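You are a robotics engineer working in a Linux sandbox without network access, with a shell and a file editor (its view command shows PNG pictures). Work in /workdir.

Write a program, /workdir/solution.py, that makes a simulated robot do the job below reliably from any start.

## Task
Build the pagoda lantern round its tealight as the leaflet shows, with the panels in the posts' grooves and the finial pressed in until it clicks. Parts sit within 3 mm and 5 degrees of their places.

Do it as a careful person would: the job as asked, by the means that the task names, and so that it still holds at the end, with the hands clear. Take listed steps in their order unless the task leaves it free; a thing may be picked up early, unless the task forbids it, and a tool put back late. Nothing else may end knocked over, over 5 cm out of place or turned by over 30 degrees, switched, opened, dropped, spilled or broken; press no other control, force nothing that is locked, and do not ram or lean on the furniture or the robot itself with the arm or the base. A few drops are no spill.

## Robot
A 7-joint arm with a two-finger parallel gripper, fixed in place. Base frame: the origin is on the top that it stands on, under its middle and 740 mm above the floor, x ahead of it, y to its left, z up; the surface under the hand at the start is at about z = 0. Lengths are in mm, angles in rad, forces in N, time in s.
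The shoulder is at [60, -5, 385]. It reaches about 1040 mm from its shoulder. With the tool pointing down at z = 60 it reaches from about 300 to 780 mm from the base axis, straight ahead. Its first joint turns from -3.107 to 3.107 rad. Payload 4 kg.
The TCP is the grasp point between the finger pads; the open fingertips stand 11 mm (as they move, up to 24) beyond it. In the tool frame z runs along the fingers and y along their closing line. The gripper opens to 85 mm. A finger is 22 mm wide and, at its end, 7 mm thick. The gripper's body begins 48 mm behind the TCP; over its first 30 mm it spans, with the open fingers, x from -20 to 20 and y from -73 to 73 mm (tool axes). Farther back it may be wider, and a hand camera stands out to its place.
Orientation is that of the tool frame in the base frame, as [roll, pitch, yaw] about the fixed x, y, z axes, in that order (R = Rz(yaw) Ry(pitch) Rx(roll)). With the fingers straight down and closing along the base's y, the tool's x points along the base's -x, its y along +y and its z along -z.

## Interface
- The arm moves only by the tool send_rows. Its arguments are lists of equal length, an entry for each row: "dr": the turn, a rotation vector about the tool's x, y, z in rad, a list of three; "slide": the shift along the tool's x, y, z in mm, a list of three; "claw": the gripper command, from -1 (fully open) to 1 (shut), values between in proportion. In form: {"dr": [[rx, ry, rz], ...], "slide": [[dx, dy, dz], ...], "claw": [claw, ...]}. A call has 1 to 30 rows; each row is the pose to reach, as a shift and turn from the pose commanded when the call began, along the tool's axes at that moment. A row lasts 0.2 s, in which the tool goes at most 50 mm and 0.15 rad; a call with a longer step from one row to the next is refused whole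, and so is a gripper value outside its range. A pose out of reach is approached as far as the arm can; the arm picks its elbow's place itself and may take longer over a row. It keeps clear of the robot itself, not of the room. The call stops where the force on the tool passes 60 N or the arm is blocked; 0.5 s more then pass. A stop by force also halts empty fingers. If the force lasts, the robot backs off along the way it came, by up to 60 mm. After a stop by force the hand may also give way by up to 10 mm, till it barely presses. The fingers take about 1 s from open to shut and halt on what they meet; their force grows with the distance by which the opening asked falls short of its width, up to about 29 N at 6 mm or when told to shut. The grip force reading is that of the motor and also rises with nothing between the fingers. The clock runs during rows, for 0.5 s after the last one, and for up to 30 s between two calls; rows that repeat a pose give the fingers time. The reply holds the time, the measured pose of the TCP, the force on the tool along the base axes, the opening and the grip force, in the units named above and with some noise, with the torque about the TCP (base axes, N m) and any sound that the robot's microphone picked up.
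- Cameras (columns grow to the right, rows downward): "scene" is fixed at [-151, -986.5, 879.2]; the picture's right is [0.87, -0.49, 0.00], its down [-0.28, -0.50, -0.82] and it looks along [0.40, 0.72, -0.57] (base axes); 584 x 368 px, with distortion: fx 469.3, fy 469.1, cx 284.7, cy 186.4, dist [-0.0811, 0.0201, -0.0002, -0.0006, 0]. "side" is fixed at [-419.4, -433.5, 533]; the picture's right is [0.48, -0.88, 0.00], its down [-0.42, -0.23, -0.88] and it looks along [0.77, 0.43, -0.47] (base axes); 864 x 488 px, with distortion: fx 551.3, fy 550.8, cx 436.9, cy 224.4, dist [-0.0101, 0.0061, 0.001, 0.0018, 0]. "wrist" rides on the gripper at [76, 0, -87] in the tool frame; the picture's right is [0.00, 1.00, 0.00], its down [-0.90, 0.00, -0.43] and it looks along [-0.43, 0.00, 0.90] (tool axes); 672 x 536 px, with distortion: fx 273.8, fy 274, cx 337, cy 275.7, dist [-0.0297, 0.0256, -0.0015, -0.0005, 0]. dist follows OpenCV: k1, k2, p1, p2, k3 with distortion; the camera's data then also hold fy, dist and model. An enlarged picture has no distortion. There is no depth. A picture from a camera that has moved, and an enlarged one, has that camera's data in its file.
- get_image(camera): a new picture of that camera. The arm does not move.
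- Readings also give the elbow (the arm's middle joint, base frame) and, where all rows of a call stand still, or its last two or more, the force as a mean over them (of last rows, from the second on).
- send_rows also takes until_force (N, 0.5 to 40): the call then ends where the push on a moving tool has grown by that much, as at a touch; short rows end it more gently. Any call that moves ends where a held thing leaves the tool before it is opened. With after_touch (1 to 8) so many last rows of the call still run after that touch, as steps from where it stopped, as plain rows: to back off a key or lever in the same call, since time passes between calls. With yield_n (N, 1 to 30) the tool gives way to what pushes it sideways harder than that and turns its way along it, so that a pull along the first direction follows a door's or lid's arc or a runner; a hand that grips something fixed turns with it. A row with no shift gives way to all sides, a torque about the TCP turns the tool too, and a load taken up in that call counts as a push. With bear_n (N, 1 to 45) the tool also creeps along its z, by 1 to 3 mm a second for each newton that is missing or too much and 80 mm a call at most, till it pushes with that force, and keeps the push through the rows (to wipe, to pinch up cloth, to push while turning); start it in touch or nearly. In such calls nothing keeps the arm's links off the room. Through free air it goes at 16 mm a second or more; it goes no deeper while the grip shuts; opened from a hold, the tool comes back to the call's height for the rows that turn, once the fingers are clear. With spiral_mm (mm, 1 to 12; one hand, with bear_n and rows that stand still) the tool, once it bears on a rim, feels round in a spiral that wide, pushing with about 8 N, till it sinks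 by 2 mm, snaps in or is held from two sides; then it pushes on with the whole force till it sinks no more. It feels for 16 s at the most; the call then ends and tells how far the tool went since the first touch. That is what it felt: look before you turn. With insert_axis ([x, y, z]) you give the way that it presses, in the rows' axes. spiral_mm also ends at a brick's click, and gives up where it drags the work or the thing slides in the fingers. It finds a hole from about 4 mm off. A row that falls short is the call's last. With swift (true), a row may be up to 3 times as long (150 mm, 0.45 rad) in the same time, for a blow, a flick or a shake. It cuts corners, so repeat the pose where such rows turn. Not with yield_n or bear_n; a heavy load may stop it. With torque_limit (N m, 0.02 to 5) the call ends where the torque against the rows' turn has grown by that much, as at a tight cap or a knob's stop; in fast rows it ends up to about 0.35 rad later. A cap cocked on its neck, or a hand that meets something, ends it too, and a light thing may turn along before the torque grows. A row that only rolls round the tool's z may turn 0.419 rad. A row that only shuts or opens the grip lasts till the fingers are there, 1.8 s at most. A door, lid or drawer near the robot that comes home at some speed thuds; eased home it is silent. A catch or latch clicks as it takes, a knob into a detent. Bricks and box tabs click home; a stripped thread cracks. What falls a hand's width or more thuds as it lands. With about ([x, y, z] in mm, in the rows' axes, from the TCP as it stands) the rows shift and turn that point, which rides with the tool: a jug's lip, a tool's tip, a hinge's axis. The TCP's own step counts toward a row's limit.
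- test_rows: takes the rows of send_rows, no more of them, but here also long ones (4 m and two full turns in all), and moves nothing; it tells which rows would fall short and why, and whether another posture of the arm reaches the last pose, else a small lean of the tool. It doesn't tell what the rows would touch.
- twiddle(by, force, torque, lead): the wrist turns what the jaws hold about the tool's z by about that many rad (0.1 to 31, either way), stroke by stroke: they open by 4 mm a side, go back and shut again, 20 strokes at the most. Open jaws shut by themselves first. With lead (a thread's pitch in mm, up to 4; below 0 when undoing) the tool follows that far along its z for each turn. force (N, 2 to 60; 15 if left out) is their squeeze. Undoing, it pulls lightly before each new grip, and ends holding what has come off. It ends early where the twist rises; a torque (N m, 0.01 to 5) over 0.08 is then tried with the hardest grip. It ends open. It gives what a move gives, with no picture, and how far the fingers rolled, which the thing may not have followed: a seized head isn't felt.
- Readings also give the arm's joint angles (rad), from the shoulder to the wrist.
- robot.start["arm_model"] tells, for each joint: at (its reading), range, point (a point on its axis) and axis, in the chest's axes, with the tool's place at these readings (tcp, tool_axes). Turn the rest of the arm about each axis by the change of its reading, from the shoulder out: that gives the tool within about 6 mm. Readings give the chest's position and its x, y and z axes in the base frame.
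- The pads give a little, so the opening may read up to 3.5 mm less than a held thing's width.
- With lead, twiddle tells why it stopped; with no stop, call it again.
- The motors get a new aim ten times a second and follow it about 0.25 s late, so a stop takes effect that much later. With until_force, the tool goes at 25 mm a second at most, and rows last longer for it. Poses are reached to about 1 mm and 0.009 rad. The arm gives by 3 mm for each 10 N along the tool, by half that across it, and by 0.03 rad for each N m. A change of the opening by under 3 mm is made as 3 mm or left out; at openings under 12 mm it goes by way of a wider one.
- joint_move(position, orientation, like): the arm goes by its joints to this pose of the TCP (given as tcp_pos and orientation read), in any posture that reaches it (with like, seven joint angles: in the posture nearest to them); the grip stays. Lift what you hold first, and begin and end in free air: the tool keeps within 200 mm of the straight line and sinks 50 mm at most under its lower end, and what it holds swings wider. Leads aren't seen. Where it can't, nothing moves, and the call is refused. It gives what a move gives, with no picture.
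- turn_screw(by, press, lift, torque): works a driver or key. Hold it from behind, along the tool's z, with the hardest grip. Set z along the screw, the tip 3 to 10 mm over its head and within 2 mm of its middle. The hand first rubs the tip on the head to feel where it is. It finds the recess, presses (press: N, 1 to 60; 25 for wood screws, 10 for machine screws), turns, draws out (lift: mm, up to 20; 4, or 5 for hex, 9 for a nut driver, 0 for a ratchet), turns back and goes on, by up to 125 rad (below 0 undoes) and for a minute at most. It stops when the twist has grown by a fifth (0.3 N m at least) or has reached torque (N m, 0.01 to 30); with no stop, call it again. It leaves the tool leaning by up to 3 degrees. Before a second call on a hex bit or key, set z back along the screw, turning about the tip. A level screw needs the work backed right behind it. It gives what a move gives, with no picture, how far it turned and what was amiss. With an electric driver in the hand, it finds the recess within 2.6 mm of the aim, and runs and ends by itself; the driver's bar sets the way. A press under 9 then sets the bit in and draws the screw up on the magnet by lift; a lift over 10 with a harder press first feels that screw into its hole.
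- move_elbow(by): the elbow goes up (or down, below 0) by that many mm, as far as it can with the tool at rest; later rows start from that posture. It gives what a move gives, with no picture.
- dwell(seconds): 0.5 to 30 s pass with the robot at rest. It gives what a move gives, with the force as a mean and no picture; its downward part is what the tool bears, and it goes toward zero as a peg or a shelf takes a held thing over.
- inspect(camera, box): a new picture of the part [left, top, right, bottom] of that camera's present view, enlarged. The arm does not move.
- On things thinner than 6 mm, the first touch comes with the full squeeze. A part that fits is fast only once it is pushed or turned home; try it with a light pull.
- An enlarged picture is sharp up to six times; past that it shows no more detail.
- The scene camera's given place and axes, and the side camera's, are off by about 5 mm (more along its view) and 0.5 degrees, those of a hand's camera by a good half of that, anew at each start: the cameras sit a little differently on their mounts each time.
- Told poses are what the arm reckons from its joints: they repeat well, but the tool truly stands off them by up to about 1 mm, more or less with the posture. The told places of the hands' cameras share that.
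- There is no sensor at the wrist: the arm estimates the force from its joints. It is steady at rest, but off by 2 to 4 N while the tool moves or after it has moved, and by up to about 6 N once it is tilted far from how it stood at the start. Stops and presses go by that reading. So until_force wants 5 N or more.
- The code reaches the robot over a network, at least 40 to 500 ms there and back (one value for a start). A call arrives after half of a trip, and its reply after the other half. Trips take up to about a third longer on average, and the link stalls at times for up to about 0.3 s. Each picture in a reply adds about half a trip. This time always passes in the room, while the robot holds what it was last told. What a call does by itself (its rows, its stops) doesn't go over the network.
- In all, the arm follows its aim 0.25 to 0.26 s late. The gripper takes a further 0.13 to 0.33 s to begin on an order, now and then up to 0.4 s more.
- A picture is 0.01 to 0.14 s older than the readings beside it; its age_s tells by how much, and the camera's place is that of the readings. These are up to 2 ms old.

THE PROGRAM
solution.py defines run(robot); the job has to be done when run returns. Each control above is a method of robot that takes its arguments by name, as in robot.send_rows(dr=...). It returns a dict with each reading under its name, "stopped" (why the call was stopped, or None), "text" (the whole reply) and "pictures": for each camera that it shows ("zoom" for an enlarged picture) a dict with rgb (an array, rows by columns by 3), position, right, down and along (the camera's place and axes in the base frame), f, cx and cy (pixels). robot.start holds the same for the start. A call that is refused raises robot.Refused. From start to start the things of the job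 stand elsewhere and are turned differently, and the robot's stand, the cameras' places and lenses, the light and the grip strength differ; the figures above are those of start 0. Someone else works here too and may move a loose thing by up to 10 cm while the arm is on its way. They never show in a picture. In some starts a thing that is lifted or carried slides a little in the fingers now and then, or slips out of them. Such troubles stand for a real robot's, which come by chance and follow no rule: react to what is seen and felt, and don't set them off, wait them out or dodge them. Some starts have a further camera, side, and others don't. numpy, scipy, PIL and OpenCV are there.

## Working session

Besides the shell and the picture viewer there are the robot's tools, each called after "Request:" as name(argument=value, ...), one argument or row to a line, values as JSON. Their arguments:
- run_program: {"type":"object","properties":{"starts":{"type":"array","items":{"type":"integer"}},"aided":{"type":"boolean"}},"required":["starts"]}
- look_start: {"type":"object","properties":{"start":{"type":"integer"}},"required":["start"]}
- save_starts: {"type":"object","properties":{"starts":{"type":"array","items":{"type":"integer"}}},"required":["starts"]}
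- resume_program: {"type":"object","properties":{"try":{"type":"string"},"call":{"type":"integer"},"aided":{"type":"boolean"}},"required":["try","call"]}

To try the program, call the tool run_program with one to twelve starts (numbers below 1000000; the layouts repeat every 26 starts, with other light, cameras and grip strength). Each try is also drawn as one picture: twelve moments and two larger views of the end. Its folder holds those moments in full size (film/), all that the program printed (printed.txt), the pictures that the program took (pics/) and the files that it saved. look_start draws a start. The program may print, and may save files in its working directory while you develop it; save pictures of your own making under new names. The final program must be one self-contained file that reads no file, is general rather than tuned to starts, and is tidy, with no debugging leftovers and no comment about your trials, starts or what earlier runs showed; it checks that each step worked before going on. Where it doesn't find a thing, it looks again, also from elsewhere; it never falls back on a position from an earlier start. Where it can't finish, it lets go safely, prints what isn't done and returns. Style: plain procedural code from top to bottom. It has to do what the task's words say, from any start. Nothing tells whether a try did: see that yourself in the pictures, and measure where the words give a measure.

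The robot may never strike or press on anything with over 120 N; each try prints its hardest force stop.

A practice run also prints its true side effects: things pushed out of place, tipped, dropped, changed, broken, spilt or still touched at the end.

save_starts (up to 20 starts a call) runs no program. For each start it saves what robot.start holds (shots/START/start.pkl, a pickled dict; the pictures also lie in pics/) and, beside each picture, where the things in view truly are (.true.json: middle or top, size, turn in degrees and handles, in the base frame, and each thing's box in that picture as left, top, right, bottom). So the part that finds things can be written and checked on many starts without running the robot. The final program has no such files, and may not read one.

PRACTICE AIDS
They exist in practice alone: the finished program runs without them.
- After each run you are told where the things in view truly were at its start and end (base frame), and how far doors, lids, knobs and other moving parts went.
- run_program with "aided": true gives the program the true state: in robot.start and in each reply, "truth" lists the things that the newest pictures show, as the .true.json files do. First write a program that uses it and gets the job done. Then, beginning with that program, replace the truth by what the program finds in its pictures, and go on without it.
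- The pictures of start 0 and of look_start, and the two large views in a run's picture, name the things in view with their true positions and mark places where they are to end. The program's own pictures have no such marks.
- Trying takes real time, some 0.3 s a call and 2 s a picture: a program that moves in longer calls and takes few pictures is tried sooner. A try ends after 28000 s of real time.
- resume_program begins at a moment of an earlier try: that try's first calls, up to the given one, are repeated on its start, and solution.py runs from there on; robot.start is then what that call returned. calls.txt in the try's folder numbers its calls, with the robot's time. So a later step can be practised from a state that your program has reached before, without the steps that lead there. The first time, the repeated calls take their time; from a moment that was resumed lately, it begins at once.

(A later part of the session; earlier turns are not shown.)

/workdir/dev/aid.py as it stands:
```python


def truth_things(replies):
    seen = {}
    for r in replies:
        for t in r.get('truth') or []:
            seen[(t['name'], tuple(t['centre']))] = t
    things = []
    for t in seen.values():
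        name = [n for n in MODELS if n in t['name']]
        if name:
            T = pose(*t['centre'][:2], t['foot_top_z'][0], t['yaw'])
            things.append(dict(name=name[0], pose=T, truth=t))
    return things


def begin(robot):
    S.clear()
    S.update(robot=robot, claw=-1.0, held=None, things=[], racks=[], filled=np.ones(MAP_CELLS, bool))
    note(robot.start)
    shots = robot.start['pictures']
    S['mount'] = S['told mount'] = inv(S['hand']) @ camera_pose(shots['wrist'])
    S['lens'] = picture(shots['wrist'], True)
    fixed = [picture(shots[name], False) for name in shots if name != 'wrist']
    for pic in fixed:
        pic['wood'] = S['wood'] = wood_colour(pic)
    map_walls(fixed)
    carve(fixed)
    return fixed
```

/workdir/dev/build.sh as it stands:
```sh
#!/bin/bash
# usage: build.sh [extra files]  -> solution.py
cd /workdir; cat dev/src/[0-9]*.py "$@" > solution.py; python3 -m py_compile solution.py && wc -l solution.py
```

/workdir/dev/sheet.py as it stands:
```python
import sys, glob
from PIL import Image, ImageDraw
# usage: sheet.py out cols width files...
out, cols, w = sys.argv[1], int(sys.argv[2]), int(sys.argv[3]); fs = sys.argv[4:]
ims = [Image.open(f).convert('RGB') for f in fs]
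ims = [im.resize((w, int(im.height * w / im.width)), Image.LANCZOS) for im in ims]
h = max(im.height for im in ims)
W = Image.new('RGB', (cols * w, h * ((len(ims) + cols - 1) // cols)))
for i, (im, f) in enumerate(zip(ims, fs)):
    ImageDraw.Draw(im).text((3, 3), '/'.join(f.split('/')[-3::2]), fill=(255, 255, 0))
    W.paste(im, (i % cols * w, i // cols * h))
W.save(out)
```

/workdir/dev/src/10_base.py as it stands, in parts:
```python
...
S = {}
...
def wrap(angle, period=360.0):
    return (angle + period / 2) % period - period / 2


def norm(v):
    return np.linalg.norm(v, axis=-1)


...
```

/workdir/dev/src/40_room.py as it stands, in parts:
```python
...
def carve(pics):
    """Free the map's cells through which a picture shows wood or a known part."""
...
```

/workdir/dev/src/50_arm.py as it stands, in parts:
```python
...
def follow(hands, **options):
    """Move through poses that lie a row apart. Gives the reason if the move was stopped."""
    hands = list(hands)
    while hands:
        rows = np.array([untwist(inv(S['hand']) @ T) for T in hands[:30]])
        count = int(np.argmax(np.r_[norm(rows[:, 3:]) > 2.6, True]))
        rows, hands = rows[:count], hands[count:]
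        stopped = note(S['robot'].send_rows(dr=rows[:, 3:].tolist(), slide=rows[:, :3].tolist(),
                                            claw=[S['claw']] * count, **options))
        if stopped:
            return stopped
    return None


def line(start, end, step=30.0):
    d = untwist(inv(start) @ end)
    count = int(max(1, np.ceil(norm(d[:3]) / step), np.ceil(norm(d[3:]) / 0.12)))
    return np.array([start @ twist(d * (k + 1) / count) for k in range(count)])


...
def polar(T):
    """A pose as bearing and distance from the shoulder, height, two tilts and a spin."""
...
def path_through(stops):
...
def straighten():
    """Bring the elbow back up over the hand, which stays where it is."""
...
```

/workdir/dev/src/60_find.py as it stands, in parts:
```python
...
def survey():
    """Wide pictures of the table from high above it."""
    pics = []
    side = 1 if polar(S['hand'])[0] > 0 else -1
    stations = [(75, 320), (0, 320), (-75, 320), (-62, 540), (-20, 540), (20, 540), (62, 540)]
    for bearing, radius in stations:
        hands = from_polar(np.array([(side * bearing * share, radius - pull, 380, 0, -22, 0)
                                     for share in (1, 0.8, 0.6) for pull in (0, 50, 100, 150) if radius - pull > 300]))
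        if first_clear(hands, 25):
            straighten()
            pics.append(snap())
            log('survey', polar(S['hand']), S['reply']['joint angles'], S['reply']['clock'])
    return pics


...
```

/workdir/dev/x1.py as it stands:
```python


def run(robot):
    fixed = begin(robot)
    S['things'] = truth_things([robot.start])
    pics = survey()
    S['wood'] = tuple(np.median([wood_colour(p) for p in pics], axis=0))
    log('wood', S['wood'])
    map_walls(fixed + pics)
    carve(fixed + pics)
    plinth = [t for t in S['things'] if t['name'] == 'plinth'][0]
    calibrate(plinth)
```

Request:
run_program(
  starts=[22,0],
  aided=true,
)

```text
start 22: the program crashed; ended at 4 s after 2 calls; force stops 0; side effects: none; picture: runs/008_start22/film.png
truly, at the start (base frame, mm): lantern plinth middle [375.0, 54.0, 12.0], turned -129.0 degrees; battery tealight middle [314.0, -60.0, 17.0], turned 178.0 degrees; grooved post middle [669.0, 181.0, 66.0], turned -135.0 degrees; fretwork panel middle [545.0, 284.0, 57.0], turned -135.0 degrees; grooved post middle [631.0, 143.0, 66.0], turned -135.0 degrees; fretwork panel middle [466.0, 204.0, 57.0], turned -135.0 degrees; grooved post middle [593.0, 105.0, 66.0], turned -135.0 degrees; fretwork panel middle [602.0, 227.0, 57.0], turned -135.0 degrees; grooved post middle [554.0, 66.0, 66.0], turned -135.0 degrees; fretwork panel middle [523.0, 148.0, 57.0], turned -135.0 degrees; large roof middle [289.0, -207.0, 27.0], turned 45.0 degrees; upper storey middle [363.0, -404.0, 25.0], turned 28.0 degrees; small roof middle [57.0, -440.0, 23.0], turned 51.0 degrees; brass finial middle [180.0, -281.0, 10.0], turned -26.0 degrees; leaflet middle [689.0, -49.0, 133.0], turned -123.0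 degrees
truly, at the end (base frame, mm): lantern plinth middle [375.0, 54.0, 12.0], turned -129.0 degrees; battery tealight middle [314.0, -60.0, 17.0], turned 178.0 degrees; grooved post middle [669.0, 181.0, 66.0], turned -135.0 degrees; fretwork panel middle [545.0, 284.0, 57.0], turned -135.0 degrees; grooved post middle [631.0, 143.0, 66.0], turned -135.0 degrees; fretwork panel middle [466.0, 204.0, 57.0], turned -135.0 degrees; grooved post middle [593.0, 105.0, 66.0], turned -135.0 degrees; fretwork panel middle [602.0, 227.0, 57.0], turned -135.0 degrees; grooved post middle [554.0, 66.0, 66.0], turned -135.0 degrees; fretwork panel middle [523.0, 148.0, 57.0], turned -135.0 degrees; large roof middle [289.0, -207.0, 27.0], turned 45.0 degrees; upper storey middle [363.0, -404.0, 25.0], turned 28.0 degrees; small roof middle [57.0, -440.0, 23.0], turned 51.0 degrees; brass finial middle [180.0, -281.0, 10.0], turned -26.0 degrees; leaflet middle [689.0, -49.0, 133.0], turned -123.0 degrees
Traceback (most recent call last):
  File "solution.py", line 898, in run
    pics = survey()
  File "solution.py", line 814, in survey
    if first_clear(hands, 25):
       ~~~~~~~~~~~^^^^^^^^^^^
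  File "solution.py", line 803, in first_clear
    return any(travel(T) for T in hands[good][:4])
  File "solution.py", line 803, in <genexpr>
    return any(travel(T) for T in hands[good][:4])
               ~~~~~~^^^
  File "solution.py", line 760, in travel
    return not follow(hands) and norm(S['hand'][:3, 3] - end[:3, 3]) < 10
               ~~~~~~^^^^^^^
  File "solution.py", line 657, in follow
    stopped = note(S['robot'].send_rows(dr=rows[:, 3:].tolist(), slide=rows[:, :3].tolist(),
                   ~~~~~~~~~~~~~~~~~~~~^^^^^^^^^^^^^^^^^^^^^^^^^^^^^^^^^^^^^^^^^^^^^^^^^^^^^
Refused: row 1 steps farther than a row can; nothing moved

start 0: the program ran to its end; ended at 62 s after 27 calls; force stops 0; side effects: none; picture: runs/008_start0/film.png
truly, at the start (base frame, mm): lantern plinth middle [427.0, 152.0, 12.0], turned -95.0 degrees; battery tealight middle [302.0, -365.0, 17.0], turned -46.0 degrees; grooved post middle [775.0, 287.0, 66.0], turned -135.0 degrees; fretwork panel middle [651.0, 390.0, 57.0], turned -135.0 degrees; grooved post middle [737.0, 249.0, 66.0], turned -135.0 degrees; fretwork panel middle [572.0, 310.0, 57.0], turned -135.0 degrees; grooved post middle [699.0, 211.0, 66.0], turned -135.0 degrees; fretwork panel middle [708.0, 333.0, 57.0], turned -135.0 degrees; grooved post middle [660.0, 173.0, 66.0], turned -135.0 degrees; fretwork panel middle [629.0, 254.0, 57.0], turned -135.0 degrees; large roof middle [218.0, 61.0, 27.0], turned -138.0 degrees; upper storey middle [468.0, -255.0, 25.0], turned 151.0 degrees; small roof middle [89.0, -285.0, 23.0], turned -66.0 degrees; brass finial middle [533.0, -130.0, 10.0], turned 32.0 degrees
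truly, at the end (base frame, mm): lantern plinth middle [427.0, 152.0, 12.0], turned -95.0 degrees; battery tealight middle [302.0, -365.0, 17.0], turned -46.0 degrees; grooved post middle [775.0, 287.0, 66.0], turned -135.0 degrees; fretwork panel middle [651.0, 390.0, 57.0], turned -135.0 degrees; grooved post middle [737.0, 249.0, 66.0], turned -135.0 degrees; fretwork panel middle [572.0, 310.0, 57.0], turned -135.0 degrees; grooved post middle [699.0, 211.0, 66.0], turned -135.0 degrees; fretwork panel middle [708.0, 333.0, 57.0], turned -135.0 degrees; grooved post middle [660.0, 173.0, 66.0], turned -135.0 degrees; fretwork panel middle [629.0, 254.0, 57.0], turned -135.0 degrees; large roof middle [218.0, 61.0, 27.0], turned -138.0 degrees; upper storey middle [468.0, -255.0, 25.0], turned 151.0 degrees; small roof middle [89.0, -285.0, 23.0], turned -66.0 degrees; brass finial middle [533.0, -130.0, 10.0], turned 32.0 degrees
[8] survey [  0.02 320.1  380.8   -0.19 -21.6   -0.43] [0.106, -0.195, 0.087, 2.189, 0.038, 0.77, -0.049] 8.2
[15] survey [ 75.27 319.39 379.2   -0.29 -22.06  -0.25] [1.346, -0.199, 0.024, 2.201, 0.017, 0.756, -0.019] 14.9
[18] survey [ 61.94 540.55 380.6    0.02 -22.12   0.27] [1.164, 0.318, 0.117, 1.635, -0.061, 0.805, 0.058] 17.8
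[24] survey [ 19.94 537.74 381.2   -0.01 -21.77   0.21] [0.346, 0.316, 0.002, 1.634, -0.002, 0.812, 0.007] 23.5
[27] survey [-20.1  539.55 378.3    0.42 -21.78  -0.41] [-0.178, 0.323, 0.246, 1.642, -0.14, 0.81, 0.117] 27.0
[33] survey [-61.93 441.19 381.4    0.32 -22.4    0.58] [-1.005, 0.093, 0.091, 1.927, -0.028, 0.731, 0.04] 33.0
[33] wood (np.float64(0.23293781280517578), np.float64(0.2936972379684448))
[40] calibration view [426.77 150.22   0.91  -0.16   0.14 -95.27] 0.99 [0.209, 0.763, -0.258, 2.019, 0.456, 0.417, -0.429]
[46] calibration view [429.54 152.4    0.49   0.06  -0.05 -95.22] 1.0 [-0.576, 1.229, -1.052, 1.815, 0.806, 0.853, 1.379]
[54] calibration view [425.13 152.55   0.73   0.01   0.13 -95.26] 0.94 [0.504, 0.738, 0.162, 2.033, -0.293, 0.393, -1.459]
[57] calibration view [424.64 153.62   0.91  -0.05   0.19 -95.24] 1.0 [0.372, 0.726, 0.089, 2.077, -0.445, 0.339, -1.501]
[62] calibration view [426.78 150.     1.13  -0.15   0.16 -95.3 ] 1.0 [0.202, 0.908, -0.309, 1.679, 0.311, 0.874, -0.271]
[62] mount [-2.11 -0.9  -0.03] [0.08 0.01 0.13] plinth [426.99 152.3    0.38  -0.05   0.08 -95.37] misfit [[ 1.44  0.19 -0.29  0.23 -0.64  0.25]
 [-0.09 -1.05 -0.83 -0.94  0.83 -0.52]
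 [-1.98 -2.71  0.82 -0.26  0.93  0.17]
 [ 1.02  2.25  0.16  1.39 -0.53 -0.42]
 [-0.61  0.94 -0.01 -0.23 -0.58  0.5 ]]
```

```bash
cd /workdir; cat runs/008_start22/calls.txt; cat runs/008_start0/calls.txt | tr '\n' ';'; python3 dev/sheet.py out/a.png 4 460 $(ls runs/008_start0/pics/*.png | tail -n +4)
```

```text
1 3.3 s send_rows
1 5.7 s send_rows;2 8.2 s send_rows;3 8.5 s get_image;4 12.4 s send_rows;5 14.9 s joint_move;6 15.1 s get_image;7 17.8 s send_rows;8 18.0 s get_image;9 21.5 s send_rows;10 23.5 s joint_move;11 23.7 s get_image;12 27.0 s send_rows;13 27.2 s get_image;14 30.7 s send_rows;15 33.0 s joint_move;16 33.3 s get_image;17 40.5 s send_rows;18 40.7 s inspect;19 45.7 s send_rows;20 45.9 s inspect;21 51.9 s send_rows;22 54.4 s send_rows;23 54.7 s inspect;24 56.6 s send_rows;25 56.8 s inspect;26 62.0 s send_rows;27 62.2 s inspect;
```

View /workdir/out/a.png

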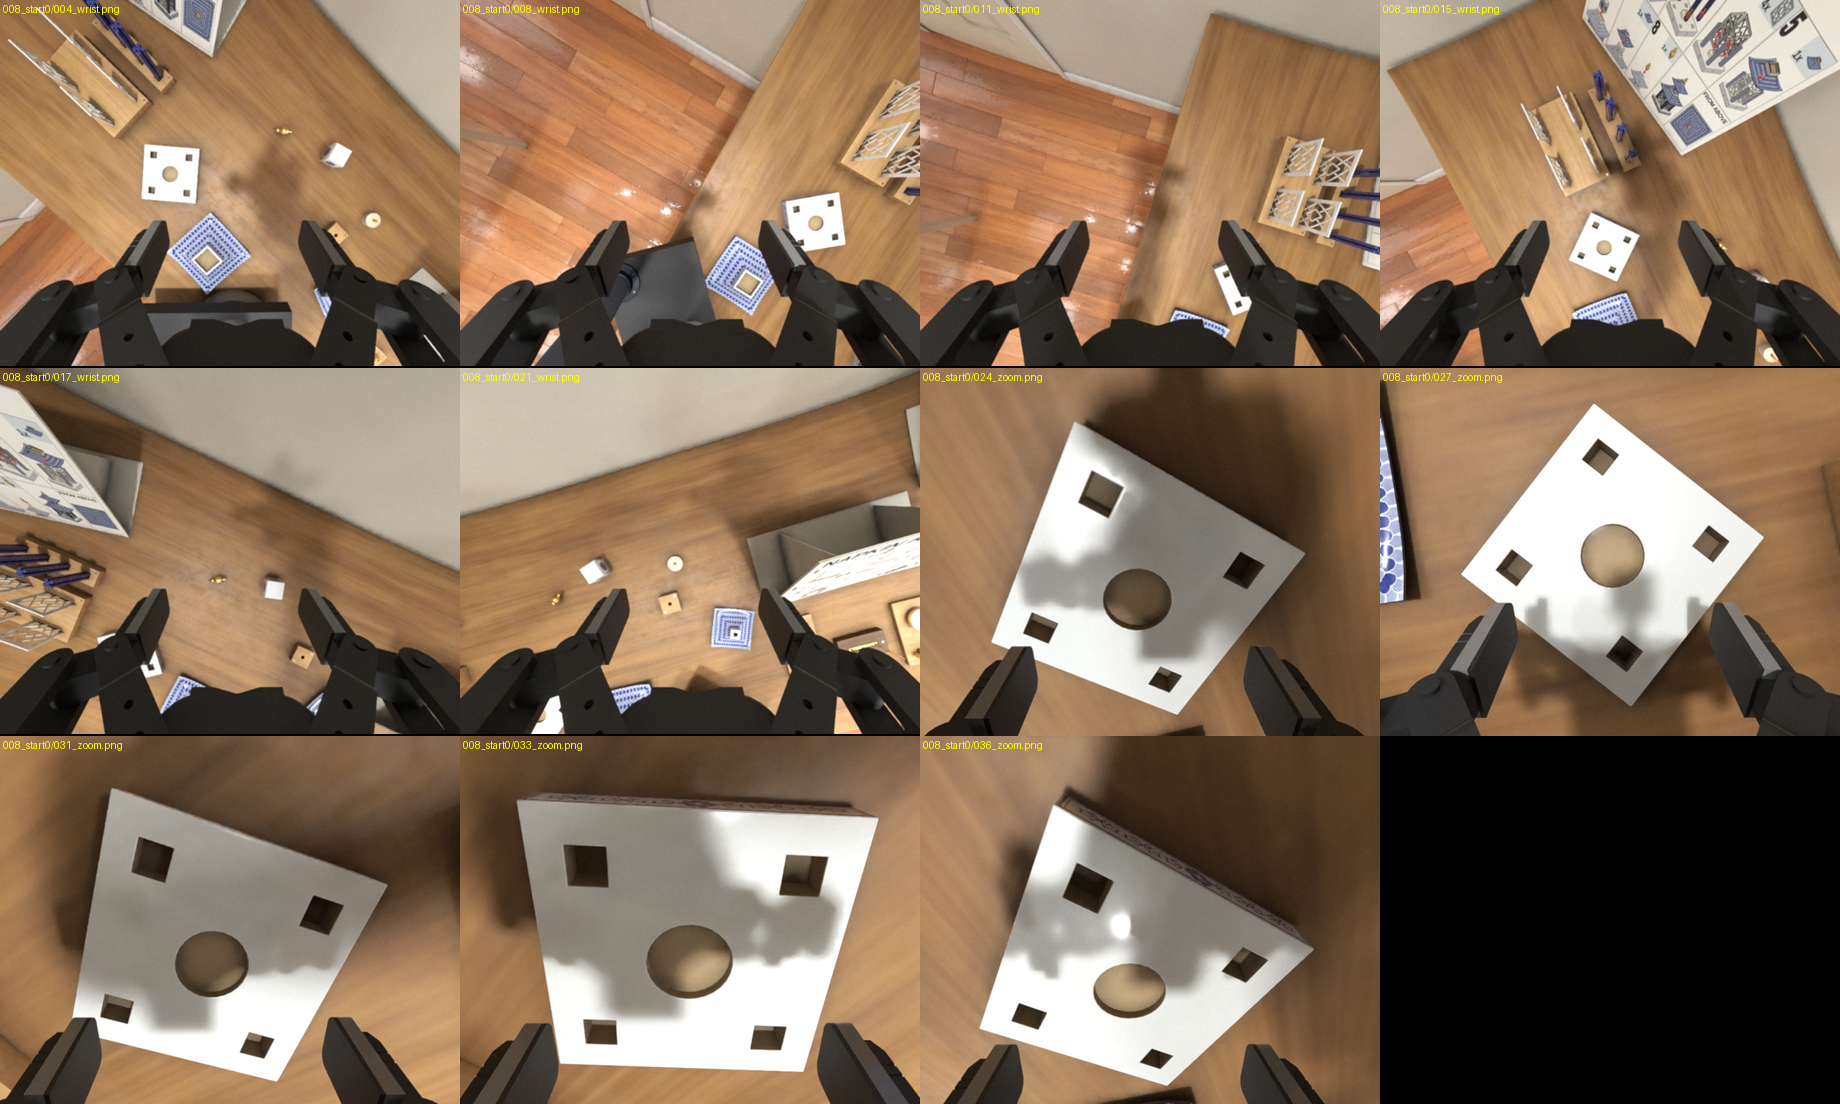

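```bash
cd /workdir; python3 - <<'EOF'
p='dev/src/50_arm.py'; s=open(p).read()
s=s.replace('''    hands = list(hands)
    while hands:
        rows =''','''    hands = list(hands)
    while hands:
        hands[:1] = line(S['hand'], hands[0], 45, 0.14)
        rows =''')
s=s.replace("def line(start, end, step=30.0):","def line(start, end, step=30.0, turn=0.12):").replace("np.ceil(norm(d[3:]) / 0.12)","np.ceil(norm(d[3:]) / turn)")
s+='''

def draw_in():
    """From where the hand stands at first, go up and inward and unwind the wrist."""
    here, wrist = polar(S['hand']), np.degrees(S['reply']['joint angles'][6])
    here[5] = wrist + wrap(here[5] - wrist)
    there = np.r_[here[0], min(here[1], 400), max(here[2], 380), 0, 0, np.clip(here[5], -110, 110)]
    follow(path_through([here, there])[1:])
    straighten()
'''
open(p,'w').write(s)
p='dev/src/60_find.py'; s=open(p).read()
s=s.replace('''for share in (1, 0.8, 0.6) for pull in (0, 50, 100, 150) if radius - pull > 300]))''','''for share in (1, 0.8, 0.6) for pull in (0, -40, -80, 50, 100, 150) if 300 < radius - pull < 560]))''')
open(p,'w').write(s)
p='dev/aid.py'; s=open(p).read()
s=s.replace("    carve(fixed)\n","    carve(fixed)\n    draw_in()\n")
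open(p,'w').write(s)
EOF
dev/build.sh dev/aid.py dev/x1.py
```

```text
915 solution.py
```

Request:
run_program(
  starts=[22,1,5,11,12,17,21,23,24,25,3,8],
  aided=true,
)

```text
start 22: the program ran to its end; ended at 85 s after 35 calls; force stops 0; side effects: none; picture: runs/009_start22/film.png
truly, at the start (base frame, mm): lantern plinth middle [375.0, 54.0, 12.0], turned -129.0 degrees; battery tealight middle [314.0, -60.0, 17.0], turned 178.0 degrees; grooved post middle [669.0, 181.0, 66.0], turned -135.0 degrees; fretwork panel middle [545.0, 284.0, 57.0], turned -135.0 degrees; grooved post middle [631.0, 143.0, 66.0], turned -135.0 degrees; fretwork panel middle [466.0, 204.0, 57.0], turned -135.0 degrees; grooved post middle [593.0, 105.0, 66.0], turned -135.0 degrees; fretwork panel middle [602.0, 227.0, 57.0], turned -135.0 degrees; grooved post middle [554.0, 66.0, 66.0], turned -135.0 degrees; fretwork panel middle [523.0, 148.0, 57.0], turned -135.0 degrees; large roof middle [289.0, -207.0, 27.0], turned 45.0 degrees; upper storey middle [363.0, -404.0, 25.0], turned 28.0 degrees; small roof middle [57.0, -440.0, 23.0], turned 51.0 degrees; brass finial middle [180.0, -281.0, 10.0], turned -26.0 degrees; leaflet middle [689.0, -49.0, 133.0], turned -123.0 degrees
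truly, at the end (base frame, mm): lantern plinth middle [375.0, 54.0, 12.0], turned -129.0 degrees; battery tealight middle [314.0, -60.0, 17.0], turned 178.0 degrees; grooved post middle [669.0, 181.0, 66.0], turned -135.0 degrees; fretwork panel middle [545.0, 284.0, 57.0], turned -135.0 degrees; grooved post middle [631.0, 143.0, 66.0], turned -135.0 degrees; fretwork panel middle [466.0, 204.0, 57.0], turned -135.0 degrees; grooved post middle [593.0, 105.0, 66.0], turned -135.0 degrees; fretwork panel middle [602.0, 227.0, 57.0], turned -135.0 degrees; grooved post middle [554.0, 66.0, 66.0], turned -135.0 degrees; fretwork panel middle [523.0, 148.0, 57.0], turned -135.0 degrees; large roof middle [289.0, -207.0, 27.0], turned 45.0 degrees; upper storey middle [363.0, -404.0, 25.0], turned 28.0 degrees; small roof middle [57.0, -440.0, 23.0], turned 51.0 degrees; brass finial middle [180.0, -281.0, 10.0], turned -26.0 degrees; leaflet middle [689.0, -49.0, 133.0], turned -123.0 degrees
[18] survey [-75.17 360.3  381.1    0.19 -21.83   0.41] [-1.292, -0.093, 0.026, 2.107, -0.002, 0.747, 0.012] 17.9
[24] survey [ -0.18 321.4  380.2   -0.08 -22.12  -0.11] [-0.061, -0.192, -0.044, 2.192, -0.019, 0.757, 0.024] 23.6
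[31] survey [ 75.25 319.74 379.8    0.03 -22.06  -0.01] [1.325, -0.199, 0.016, 2.199, 0.002, 0.756, 0.002] 31.0
[34] survey [ 61.96 540.55 381.4   -0.2  -21.89  -0.01] [1.187, 0.319, 0.145, 1.632, -0.07, 0.813, 0.061] 34.1
[40] survey [ 19.94 539.64 379.     0.15 -22.29  -0.13] [0.342, 0.318, 0.0, 1.642, -0.007, 0.792, 0.007] 40.2
[44] survey [-20.04 540.2  378.8    0.07 -21.89  -0.05] [-0.171, 0.323, 0.246, 1.641, -0.131, 0.808, 0.112] 44.2
[50] survey [-62.02 539.55 379.9    0.13 -22.12   0.27] [-1.07, 0.318, 0.023, 1.637, -0.016, 0.803, 0.019] 50.5
[50] wood (np.float64(0.29761314392089844), np.float64(0.3610820770263672))
[60] calibration view [ 377.8    57.17    2.05   -0.16    0.28 -129.61] 1.0 [0.007, 0.609, -0.215, 2.224, 0.377, 0.342, -0.37]
[64] calibration view [ 372.27   57.83    1.78   -0.25   -0.13 -129.62] 1.0 [-0.002, 0.724, -0.365, 2.251, 0.977, 0.394, 0.347]
[67] calibration view [ 371.23   55.5     3.55   -0.11   -0.27 -129.42] 1.0 [-0.876, 1.114, -0.942, 2.059, 0.778, 0.656, 1.405]
[77] calibration view [ 376.84   51.4     3.56    0.3     0.26 -129.45] 1.0 [1.068, 0.923, 0.684, 2.098, -0.328, 0.52, -1.81]
[80] calibration view [ 378.05   50.99    2.03    0.2     0.22 -129.63] 0.95 [0.044, 0.686, -0.031, 2.267, -0.309, 0.216, -1.004]
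[85] calibration view [ 378.1    56.69    1.94   -0.14    0.28 -129.64] 1.0 [0.035, 0.716, -0.185, 2.175, 0.346, 0.372, -0.335]
[85] mount [1.16 2.39 3.44] [-0.04  0.36 -0.04] plinth [ 374.52   53.9     0.14    0.03    0.03 -129.41] misfit [[ 0.41  0.43  0.92 -0.39 -0.23  0.27]
 [ 0.39 -0.55  0.43  0.7   0.09 -0.13]
 [-0.83  1.08  0.13 -1.17  0.24 -0.67]
 [ 0.03  0.43  0.08  0.47 -0.48 -0.11]
 [ 0.53 -0.1  -1.09  0.34  0.68  0.19]
 [-0.59 -1.4  -0.59 -0.37 -0.52  0.41]]

start 1: the program ran to its end; ended at 38 s after 21 calls; force stops 0; side effects: none; picture: runs/009_start1/film.png
truly, at the start (base frame, mm): lantern plinth middle [183.0, 224.0, 12.0], turned -3.0 degrees; battery tealight middle [311.0, -95.0, 17.0], turned 92.0 degrees; grooved post middle [295.0, 551.0, 66.0], turned -90.0 degrees; fretwork panel middle [135.0, 536.0, 57.0], turned -90.0 degrees; grooved post middle [295.0, 497.0, 66.0], turned -90.0 degrees; fretwork panel middle [135.0, 424.0, 57.0], turned -90.0 degrees; grooved post middle [295.0, 443.0, 66.0], turned -90.0 degrees; fretwork panel middle [215.0, 536.0, 57.0], turned -90.0 degrees; grooved post middle [295.0, 389.0, 66.0], turned -90.0 degrees; fretwork panel middle [215.0, 424.0, 57.0], turned -90.0 degrees; large roof middle [345.0, -306.0, 27.0], turned -178.0 degrees; upper storey middle [241.0, -97.0, 25.0], turned -57.0 degrees; small roof middle [73.0, -261.0, 23.0], turned -121.0 degrees; brass finial middle [251.0, 25.0, 10.0], turned -128.0 degrees
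truly, at the end (base frame, mm): lantern plinth middle [183.0, 224.0, 12.0], turned -3.0 degrees; battery tealight middle [311.0, -95.0, 17.0], turned 92.0 degrees; grooved post middle [295.0, 551.0, 66.0], turned -90.0 degrees; fretwork panel middle [135.0, 536.0, 57.0], turned -90.0 degrees; grooved post middle [295.0, 497.0, 66.0], turned -90.0 degrees; fretwork panel middle [135.0, 424.0, 57.0], turned -90.0 degrees; grooved post middle [295.0, 443.0, 66.0], turned -90.0 degrees; fretwork panel middle [215.0, 536.0, 57.0], turned -90.0 degrees; grooved post middle [295.0, 389.0, 66.0], turned -90.0 degrees; fretwork panel middle [215.0, 424.0, 57.0], turned -90.0 degrees; large roof middle [345.0, -306.0, 27.0], turned -178.0 degrees; upper storey middle [241.0, -97.0, 25.0], turned -57.0 degrees; small roof middle [73.0, -261.0, 23.0], turned -121.0 degrees; brass finial middle [251.0, 25.0, 10.0], turned -128.0 degrees
[6] survey [ 74.92 319.5  380.1    0.08 -22.    -0.02] [1.086, -0.195, -0.171, 2.19, -0.077, 0.763, 0.094] 6.1
[12] survey [  0.23 319.8  382.    -0.15 -21.77   0.13] [0.04, -0.197, 0.031, 2.189, 0.014, 0.771, -0.01] 11.8
[18] survey [-75.13 360.47 378.6    0.2  -22.    -0.  ] [-1.299, -0.091, 0.021, 2.117, -0.005, 0.731, 0.01] 18.0
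[20] survey [-61.97 540.5  380.2   -0.1  -21.89  -0.04] [-1.115, 0.323, -0.044, 1.628, 0.023, 0.81, -0.017] 20.1
[23] survey [-20.   539.43 379.8   -0.04 -22.    -0.32] [-0.574, 0.339, -0.305, 1.627, 0.161, 0.81, -0.136] 23.4
[29] survey [ 20.03 538.9  379.    -0.36 -21.95   0.27] [0.339, 0.319, -0.017, 1.635, 0.017, 0.805, -0.009] 28.6
[32] survey [ 62.05 540.44 380.    -0.18 -21.89  -0.25] [0.867, 0.34, -0.293, 1.621, 0.161, 0.815, -0.136] 32.0
[32] wood (np.float64(0.24200177192687988), np.float64(0.3144106864929199))
[38] calibration view [183.22 224.87  -1.69   0.14  -0.34  -3.57] 0.88 [0.443, 0.347, -0.805, 2.379, 0.312, 0.56, 1.59]

start 5: the program ran to its end; ended at 78 s after 33 calls; force stops 0; side effects: none; picture: runs/009_start5/film.png
truly, at the start (base frame, mm): lantern plinth middle [396.0, 25.0, 12.0], turned 116.0 degrees; battery tealight middle [180.0, 53.0, 17.0], turned -168.0 degrees; grooved post middle [570.0, -351.0, 66.0], turned 135.0 degrees; fretwork panel middle [672.0, -227.0, 57.0], turned 135.0 degrees; grooved post middle [532.0, -313.0, 66.0], turned 135.0 degrees; fretwork panel middle [593.0, -148.0, 57.0], turned 135.0 degrees; grooved post middle [494.0, -274.0, 66.0], turned 135.0 degrees; fretwork panel middle [616.0, -284.0, 57.0], turned 135.0 degrees; grooved post middle [455.0, -236.0, 66.0], turned 135.0 degrees; fretwork panel middle [537.0, -204.0, 57.0], turned 135.0 degrees; large roof middle [231.0, 231.0, 27.0], turned 127.0 degrees; small roof middle [23.0, 331.0, 23.0], turned -25.0 degrees; brass finial middle [280.0, 102.0, 10.0], turned 128.0 degrees
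truly, at the end (base frame, mm): lantern plinth middle [396.0, 25.0, 12.0], turned 116.0 degrees; battery tealight middle [180.0, 53.0, 17.0], turned -168.0 degrees; grooved post middle [570.0, -351.0, 66.0], turned 135.0 degrees; fretwork panel middle [672.0, -227.0, 57.0], turned 135.0 degrees; grooved post middle [532.0, -313.0, 66.0], turned 135.0 degrees; fretwork panel middle [593.0, -148.0, 57.0], turned 135.0 degrees; grooved post middle [494.0, -274.0, 66.0], turned 135.0 degrees; fretwork panel middle [616.0, -284.0, 57.0], turned 135.0 degrees; grooved post middle [455.0, -236.0, 66.0], turned 135.0 degrees; fretwork panel middle [537.0, -204.0, 57.0], turned 135.0 degrees; large roof middle [231.0, 231.0, 27.0], turned 127.0 degrees; upper storey middle [29.0, -158.0, 25.0], turned -114.0 degrees; small roof middle [23.0, 331.0, 23.0], turned -25.0 degrees; brass finial middle [280.0, 102.0, 10.0], turned 128.0 degrees
[11] survey [ 74.98 319.93 380.4   -0.25 -22.06  -0.14] [1.302, -0.197, -0.005, 2.196, 0.003, 0.757, -0.003] 10.8
[18] survey [  0.09 319.1  379.8   -0.09 -22.29  -0.31] [0.03, -0.202, 0.026, 2.203, 0.01, 0.752, -0.012] 18.3
[25] survey [-60.06 360.05 378.8    0.42 -21.83   0.3 ] [-0.984, -0.093, 0.072, 2.117, -0.003, 0.735, 0.016] 24.9
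[28] survey [-61.97 540.14 379.6    0.34 -22.    -0.06] [-1.068, 0.321, 0.028, 1.634, -0.026, 0.805, 0.024] 27.7
[32] survey [-19.91 539.98 378.9   -0.49 -21.83  -0.07] [-0.518, 0.337, -0.237, 1.623, 0.141, 0.813, -0.119] 32.0
[39] survey [ 19.96 539.2  381.7    0.18 -21.89  -0.04] [0.339, 0.318, -0.007, 1.63, -0.002, 0.81, 0.003] 38.8
[43] survey [ 62.05 539.63 377.9   -0.31 -22.    -0.01] [0.878, 0.339, -0.281, 1.632, 0.157, 0.805, -0.131] 43.0
[43] wood (np.float64(0.2893843650817871), np.float64(0.3336524963378906))
[51] calibration view [393.63  26.67   2.05   0.02   0.02 115.52] 1.0 [0.086, 0.686, 0.021, 2.227, -0.049, 0.23, 0.056]
[55] calibration view [394.18  23.     2.74   0.11   0.06 115.51] 0.99 [0.066, 0.702, -0.133, 2.201, 0.572, 0.311, 0.759]
[59] calibration view [395.43  21.62   1.03   0.11   0.12 115.6 ] 1.0 [-0.86, 1.026, -0.789, 2.019, 0.534, 0.583, 1.623]
[69] calibration view [398.36  27.86   0.9   -0.08   0.15 115.56] 1.0 [1.051, 1.011, 0.86, 2.054, -0.581, 0.616, -1.552]
[72] calibration view [397.45  27.72   2.1   -0.08   0.06 115.52] 1.0 [0.136, 0.698, 0.213, 2.215, -0.7, 0.34, -0.627]
[77] calibration view [394.36  26.91   3.02   0.02   0.15 115.48] 0.98 [0.113, 0.805, 0.07, 1.904, -0.077, 0.7, 0.086]
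[77] mount [ 1.41 -3.01  0.77] [ 0.03  0.12 -0.07] plinth [396.28  25.08   0.18   0.02   0.11 115.64] misfit [[ 0.05 -0.38  0.98 -0.02  0.06  0.14]
 [-0.27 -0.39 -2.18 -0.48  0.73  0.16]
 [ 0.67  0.96 -0.26  0.49 -0.19 -0.88]
 [ 0.56 -0.55  0.58 -0.18 -0.05  0.04]
 [ 0.03 -0.33  1.93  0.49  0.63 -0.07]
 [-1.14  0.81 -1.47 -0.07 -1.87  0.52]]

start 11: the program ran to its end; ended at 42 s after 20 calls; force stops 0; side effects: none; picture: runs/009_start11/film.png
truly, at the start (base frame, mm): lantern plinth middle [39.0, 294.0, 12.0], turned 49.0 degrees; battery tealight middle [258.0, 230.0, 17.0], turned 2.0 degrees; grooved post middle [245.0, 601.0, 66.0], turned -90.0 degrees; fretwork panel middle [85.0, 586.0, 57.0], turned -90.0 degrees; grooved post middle [245.0, 547.0, 66.0], turned -90.0 degrees; fretwork panel middle [85.0, 474.0, 57.0], turned -90.0 degrees; grooved post middle [245.0, 493.0, 66.0], turned -90.0 degrees; fretwork panel middle [165.0, 586.0, 57.0], turned -90.0 degrees; grooved post middle [245.0, 439.0, 66.0], turned -90.0 degrees; fretwork panel middle [165.0, 474.0, 57.0], turned -90.0 degrees; large roof middle [408.0, 87.0, 27.0], turned -93.0 degrees; upper storey middle [159.0, 107.0, 25.0], turned -177.0 degrees; small roof middle [65.0, -270.0, 23.0], turned -112.0 degrees; brass finial middle [243.0, 186.0, 10.0], turned 142.0 degrees; leaflet middle [490.0, 423.0, 133.0], turned -92.0 degrees
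truly, at the end (base frame, mm): lantern plinth middle [39.0, 294.0, 12.0], turned 49.0 degrees; battery tealight middle [258.0, 230.0, 17.0], turned 2.0 degrees; grooved post middle [245.0, 601.0, 66.0], turned -90.0 degrees; fretwork panel middle [85.0, 586.0, 57.0], turned -90.0 degrees; grooved post middle [245.0, 547.0, 66.0], turned -90.0 degrees; fretwork panel middle [85.0, 474.0, 57.0], turned -90.0 degrees; grooved post middle [245.0, 493.0, 66.0], turned -90.0 degrees; fretwork panel middle [165.0, 586.0, 57.0], turned -90.0 degrees; grooved post middle [245.0, 439.0, 66.0], turned -90.0 degrees; fretwork panel middle [165.0, 474.0, 57.0], turned -90.0 degrees; large roof middle [408.0, 87.0, 27.0], turned -93.0 degrees; upper storey middle [159.0, 107.0, 25.0], turned -177.0 degrees; small roof middle [65.0, -270.0, 23.0], turned -112.0 degrees; brass finial middle [243.0, 186.0, 10.0], turned 142.0 degrees
[7] survey [ 75.01 320.19 380.3    0.1  -22.17  -0.1 ] [1.356, -0.199, 0.044, 2.197, 0.012, 0.756, -0.01] 6.6
[13] survey [  0.09 319.3  382.6   -0.31 -22.12   0.12] [0.04, -0.202, 0.03, 2.192, 0.021, 0.766, -0.019] 13.1
[15] survey [-20.14 390.37 379.2    0.23 -21.77  -0.2 ] [-0.126, -0.023, 0.23, 2.051, 0.0, 0.733, 0.002] 15.0
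[18] survey [ 20.16 489.71 379.    -0.58 -21.83   0.  ] [0.278, 0.216, -0.096, 1.78, 0.051, 0.766, -0.045] 18.2
[24] survey [ 62.06 539.27 381.8    0.05 -22.17  -0.1 ] [1.072, 0.314, -0.01, 1.635, 0.002, 0.803, -0.002] 23.5
[24] wood (np.float64(0.2917804718017578), np.float64(0.3238053321838379))
[30] calibration view [ 41.48 291.54  -2.22  -0.12   0.03  49.06] 1.0 [0.719, 0.843, -0.665, 2.14, 0.223, 0.538, 1.922]
[38] calibration view [ 36.11 295.46  -0.62   0.19   0.07  49.02] 0.99 [1.478, 0.653, 0.267, 2.236, -0.777, 0.557, -0.293]
[42] calibration view [ 37.07 290.45   0.32   0.19   0.14  48.99] 0.99 [1.738, 0.878, 0.154, 1.838, -0.14, 0.878, 0.143]
[42] mount [ 2.18 -1.34 -2.64] [0.04 0.09 0.05] plinth [ 39.41 293.62   0.52   0.08   0.06  49.03] misfit [[ 0.18 -0.49  0.7   1.36  0.63  0.38]
 [-0.67  0.35  0.53  0.19 -0.68 -0.25]
 [ 0.47  0.15 -1.94 -1.36  0.37 -0.12]]

start 12: the program ran to its end; ended at 56 s after 25 calls; force stops 0; side effects: none; picture: runs/009_start12/film.png
truly, at the start (base frame, mm): lantern plinth middle [416.0, 178.0, 12.0], turned -15.0 degrees; battery tealight middle [542.0, -58.0, 17.0], turned -145.0 degrees; grooved post middle [345.0, 551.0, 66.0], turned -90.0 degrees; fretwork panel middle [185.0, 536.0, 57.0], turned -90.0 degrees; grooved post middle [345.0, 497.0, 66.0], turned -90.0 degrees; fretwork panel middle [185.0, 424.0, 57.0], turned -90.0 degrees; grooved post middle [345.0, 443.0, 66.0], turned -90.0 degrees; fretwork panel middle [265.0, 536.0, 57.0], turned -90.0 degrees; grooved post middle [345.0, 389.0, 66.0], turned -90.0 degrees; fretwork panel middle [265.0, 424.0, 57.0], turned -90.0 degrees; large roof middle [209.0, -107.0, 27.0], turned -98.0 degrees; upper storey middle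 [141.0, 154.0, 25.0], turned -84.0 degrees; small roof middle [136.0, -285.0, 23.0], turned 115.0 degrees; brass finial middle [423.0, -237.0, 10.0], turned -25.0 degrees
truly, at the end (base frame, mm): lantern plinth middle [416.0, 178.0, 12.0], turned -15.0 degrees; battery tealight middle [542.0, -58.0, 17.0], turned -145.0 degrees; grooved post middle [345.0, 551.0, 66.0], turned -90.0 degrees; fretwork panel middle [185.0, 536.0, 57.0], turned -90.0 degrees; grooved post middle [345.0, 497.0, 66.0], turned -90.0 degrees; fretwork panel middle [185.0, 424.0, 57.0], turned -90.0 degrees; grooved post middle [345.0, 443.0, 66.0], turned -90.0 degrees; fretwork panel middle [265.0, 536.0, 57.0], turned -90.0 degrees; grooved post middle [345.0, 389.0, 66.0], turned -90.0 degrees; fretwork panel middle [265.0, 424.0, 57.0], turned -90.0 degrees; large roof middle [209.0, -107.0, 27.0], turned -98.0 degrees; upper storey middle [141.0, 154.0, 25.0], turned -84.0 degrees; small roof middle [136.0, -285.0, 23.0], turned 115.0 degrees; brass finial middle [423.0, -237.0, 10.0], turned -25.0 degrees
[11] survey [ 74.87 320.71 379.4   -0.11 -21.72  -0.06] [1.326, -0.192, 0.017, 2.192, 0.009, 0.761, -0.007] 10.6
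[17] survey [ -0.22 318.6  380.6   -0.02 -22.12   0.04] [0.012, -0.202, 0.019, 2.197, 0.003, 0.761, 0.0] 16.8
[23] survey [-74.99 359.97 379.     0.03 -21.72   0.32] [-1.264, -0.089, 0.047, 2.112, 0.003, 0.74, 0.005] 23.0
[25] survey [-61.96 539.88 379.8   -0.06 -22.     0.06] [-1.129, 0.323, -0.061, 1.632, 0.031, 0.805, -0.024] 25.2
[28] survey [-20.09 540.5  381.5    0.02 -22.12  -0.17] [-0.588, 0.34, -0.321, 1.621, 0.168, 0.815, -0.141] 28.4
[34] survey [ 20.08 538.95 380.6    0.02 -22.     0.14] [0.332, 0.319, -0.019, 1.634, 0.007, 0.806, 0.0] 33.6
[37] survey [ 61.98 539.87 379.7   -0.12 -21.89   0.2 ] [0.867, 0.34, -0.293, 1.623, 0.159, 0.815, -0.127] 36.9
[37] wood (np.float64(0.27321934700012207), np.float64(0.3371858596801758))
[44] calibration view [418.61 180.76  -3.74   0.37  -0.3  -14.93] 0.9 [0.913, 0.85, -0.063, 2.143, 1.292, 0.593, 0.26]
[56] calibration view [412.99 177.33  -4.03  -0.02   0.27 -15.04] 0.9 [-0.539, 0.702, -0.328, 2.07, -0.511, 0.618, -0.819]

start 17: the program ran to its end; ended at 68 s after 32 calls; force stops 0; side effects: none; picture: runs/009_start17/film.png
truly, at the start (base frame, mm): lantern plinth middle [209.0, 244.0, 12.0], turned 55.0 degrees; battery tealight middle [314.0, 91.0, 17.0], turned -43.0 degrees; grooved post middle [345.0, 551.0, 66.0], turned -90.0 degrees; fretwork panel middle [185.0, 536.0, 57.0], turned -90.0 degrees; grooved post middle [345.0, 497.0, 66.0], turned -90.0 degrees; fretwork panel middle [185.0, 424.0, 57.0], turned -90.0 degrees; grooved post middle [345.0, 443.0, 66.0], turned -90.0 degrees; fretwork panel middle [265.0, 536.0, 57.0], turned -90.0 degrees; grooved post middle [345.0, 389.0, 66.0], turned -90.0 degrees; fretwork panel middle [265.0, 424.0, 57.0], turned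 -90.0 degrees; large roof middle [510.0, 77.0, 27.0], turned 129.0 degrees; upper storey middle [404.0, -285.0, 25.0], turned 137.0 degrees; small roof middle [179.0, -204.0, 23.0], turned -109.0 degrees; brass finial middle [156.0, 62.0, 10.0], turned -45.0 degrees; leaflet middle [527.0, 565.0, 133.0], turned -90.0 degrees
truly, at the end (base frame, mm): lantern plinth middle [209.0, 244.0, 12.0], turned 55.0 degrees; battery tealight middle [314.0, 91.0, 17.0], turned -43.0 degrees; grooved post middle [345.0, 551.0, 66.0], turned -90.0 degrees; fretwork panel middle [185.0, 536.0, 57.0], turned -90.0 degrees; grooved post middle [345.0, 497.0, 66.0], turned -90.0 degrees; fretwork panel middle [185.0, 424.0, 57.0], turned -90.0 degrees; grooved post middle [345.0, 443.0, 66.0], turned -90.0 degrees; fretwork panel middle [265.0, 536.0, 57.0], turned -90.0 degrees; grooved post middle [345.0, 389.0, 66.0], turned -90.0 degrees; fretwork panel middle [265.0, 424.0, 57.0], turned -90.0 degrees; large roof middle [510.0, 77.0, 27.0], turned 129.0 degrees; upper storey middle [404.0, -285.0, 25.0], turned 137.0 degrees; small roof middle [179.0, -204.0, 23.0], turned -109.0 degrees; brass finial middle [156.0, 62.0, 10.0], turned -45.0 degrees; leaflet middle [527.0, 565.0, 133.0], turned -90.0 degrees
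[6] survey [ 74.87 319.99 379.5   -0.05 -21.89   0.37] [1.058, -0.192, -0.194, 2.189, -0.082, 0.761, 0.108] 6.2
[12] survey [ -0.04 319.9  378.3    0.11 -22.     0.05] [0.037, -0.195, 0.038, 2.201, 0.005, 0.752, 0.0] 12.2
[19] survey [-75.19 360.27 378.8    0.24 -21.71   0.11] [-1.223, -0.091, 0.091, 2.114, 0.005, 0.738, 0.003] 18.7
[21] survey [-61.97 489.86 380.3   -0.15 -21.89  -0.16] [-1.138, 0.213, -0.065, 1.782, 0.024, 0.766, -0.021] 21.0
[28] survey [-19.95 489.25 380.7    0.24 -22.12   0.1 ] [-0.384, 0.208, -0.037, 1.787, 0.005, 0.761, 0.0] 27.5
[31] survey [ 20.08 540.02 379.8   -0.29 -22.    -0.24] [0.148, 0.337, -0.278, 1.625, 0.154, 0.812, -0.131] 30.9
[37] survey [ 62.02 539.01 381.8    0.23 -21.83   0.23] [1.077, 0.318, 0.0, 1.628, -0.005, 0.815, 0.009] 36.7
[37] wood (np.float64(0.2742340564727783), np.float64(0.3327178955078125))
[42] calibration view [208.55 243.03  -1.29   0.2    0.09  55.54] 0.98 [1.026, 0.56, 0.0, 2.34, 0.031, 0.239, -0.035]
[47] calibration view [210.38 244.01  -1.66   0.11   0.01  55.53] 1.0 [0.531, 0.651, -0.574, 2.334, 0.757, 0.377, 1.292]
[49] calibration view [209.59 243.71  -1.71   0.05  -0.11  55.56] 1.0 [0.01, 1.007, -0.78, 2.159, 0.593, 0.508, 1.607]
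[58] calibration view [208.62 244.62  -1.63   0.3   -0.02  55.55] 1.0 [1.88, 0.731, 0.798, 2.311, -0.623, 0.445, -1.34]
[62] calibration view [208.61 245.43  -0.69   0.27   0.01  55.57] 1.0 [0.894, 0.716, 0.297, 2.478, -1.658, 0.452, 0.016]
[67] calibration view [208.44 242.54  -0.94   0.25   0.2   55.53] 0.97 [1.271, 0.775, 0.354, 2.091, -0.415, 0.614, 0.415]
[67] mount [ 0.21 -0.05 -1.98] [ 0.11 -0.04  0.11] plinth [209.29 244.03   0.28   0.19   0.03  55.43] misfit [[-0.27 -0.45 -0.12 -0.12  1.03  0.33]
 [-0.72 -0.89  1.62 -0.3  -0.46  0.55]
 [ 1.05 -0.06  0.06  0.72  1.   -0.41]
 [ 0.36 -0.28  0.29 -0.03  0.79  0.06]
 [-0.82  0.72 -1.75  0.1  -0.99 -0.71]
 [ 0.43  1.03 -0.29 -0.49 -1.29  0.24]]

start 21: the program ran to its end; ended at 69 s after 33 calls; force stops 0; side effects: none; picture: runs/009_start21/film.png
truly, at the start (base frame, mm): lantern plinth middle [412.0, 248.0, 12.0], turned 164.0 degrees; battery tealight middle [311.0, -203.0, 17.0], turned -49.0 degrees; grooved post middle [775.0, 287.0, 66.0], turned -135.0 degrees; fretwork panel middle [651.0, 390.0, 57.0], turned -135.0 degrees; grooved post middle [737.0, 249.0, 66.0], turned -135.0 degrees; fretwork panel middle [572.0, 310.0, 57.0], turned -135.0 degrees; grooved post middle [699.0, 211.0, 66.0], turned -135.0 degrees; fretwork panel middle [708.0, 333.0, 57.0], turned -135.0 degrees; grooved post middle [660.0, 173.0, 66.0], turned -135.0 degrees; fretwork panel middle [629.0, 254.0, 57.0], turned -135.0 degrees; large roof middle [525.0, -132.0, 27.0], turned 46.0 degrees; upper storey middle [453.0, -265.0, 25.0], turned -178.0 degrees; small roof middle [141.0, -335.0, 23.0], turned -147.0 degrees; brass finial middle [267.0, -161.0, 10.0], turned -137.0 degrees
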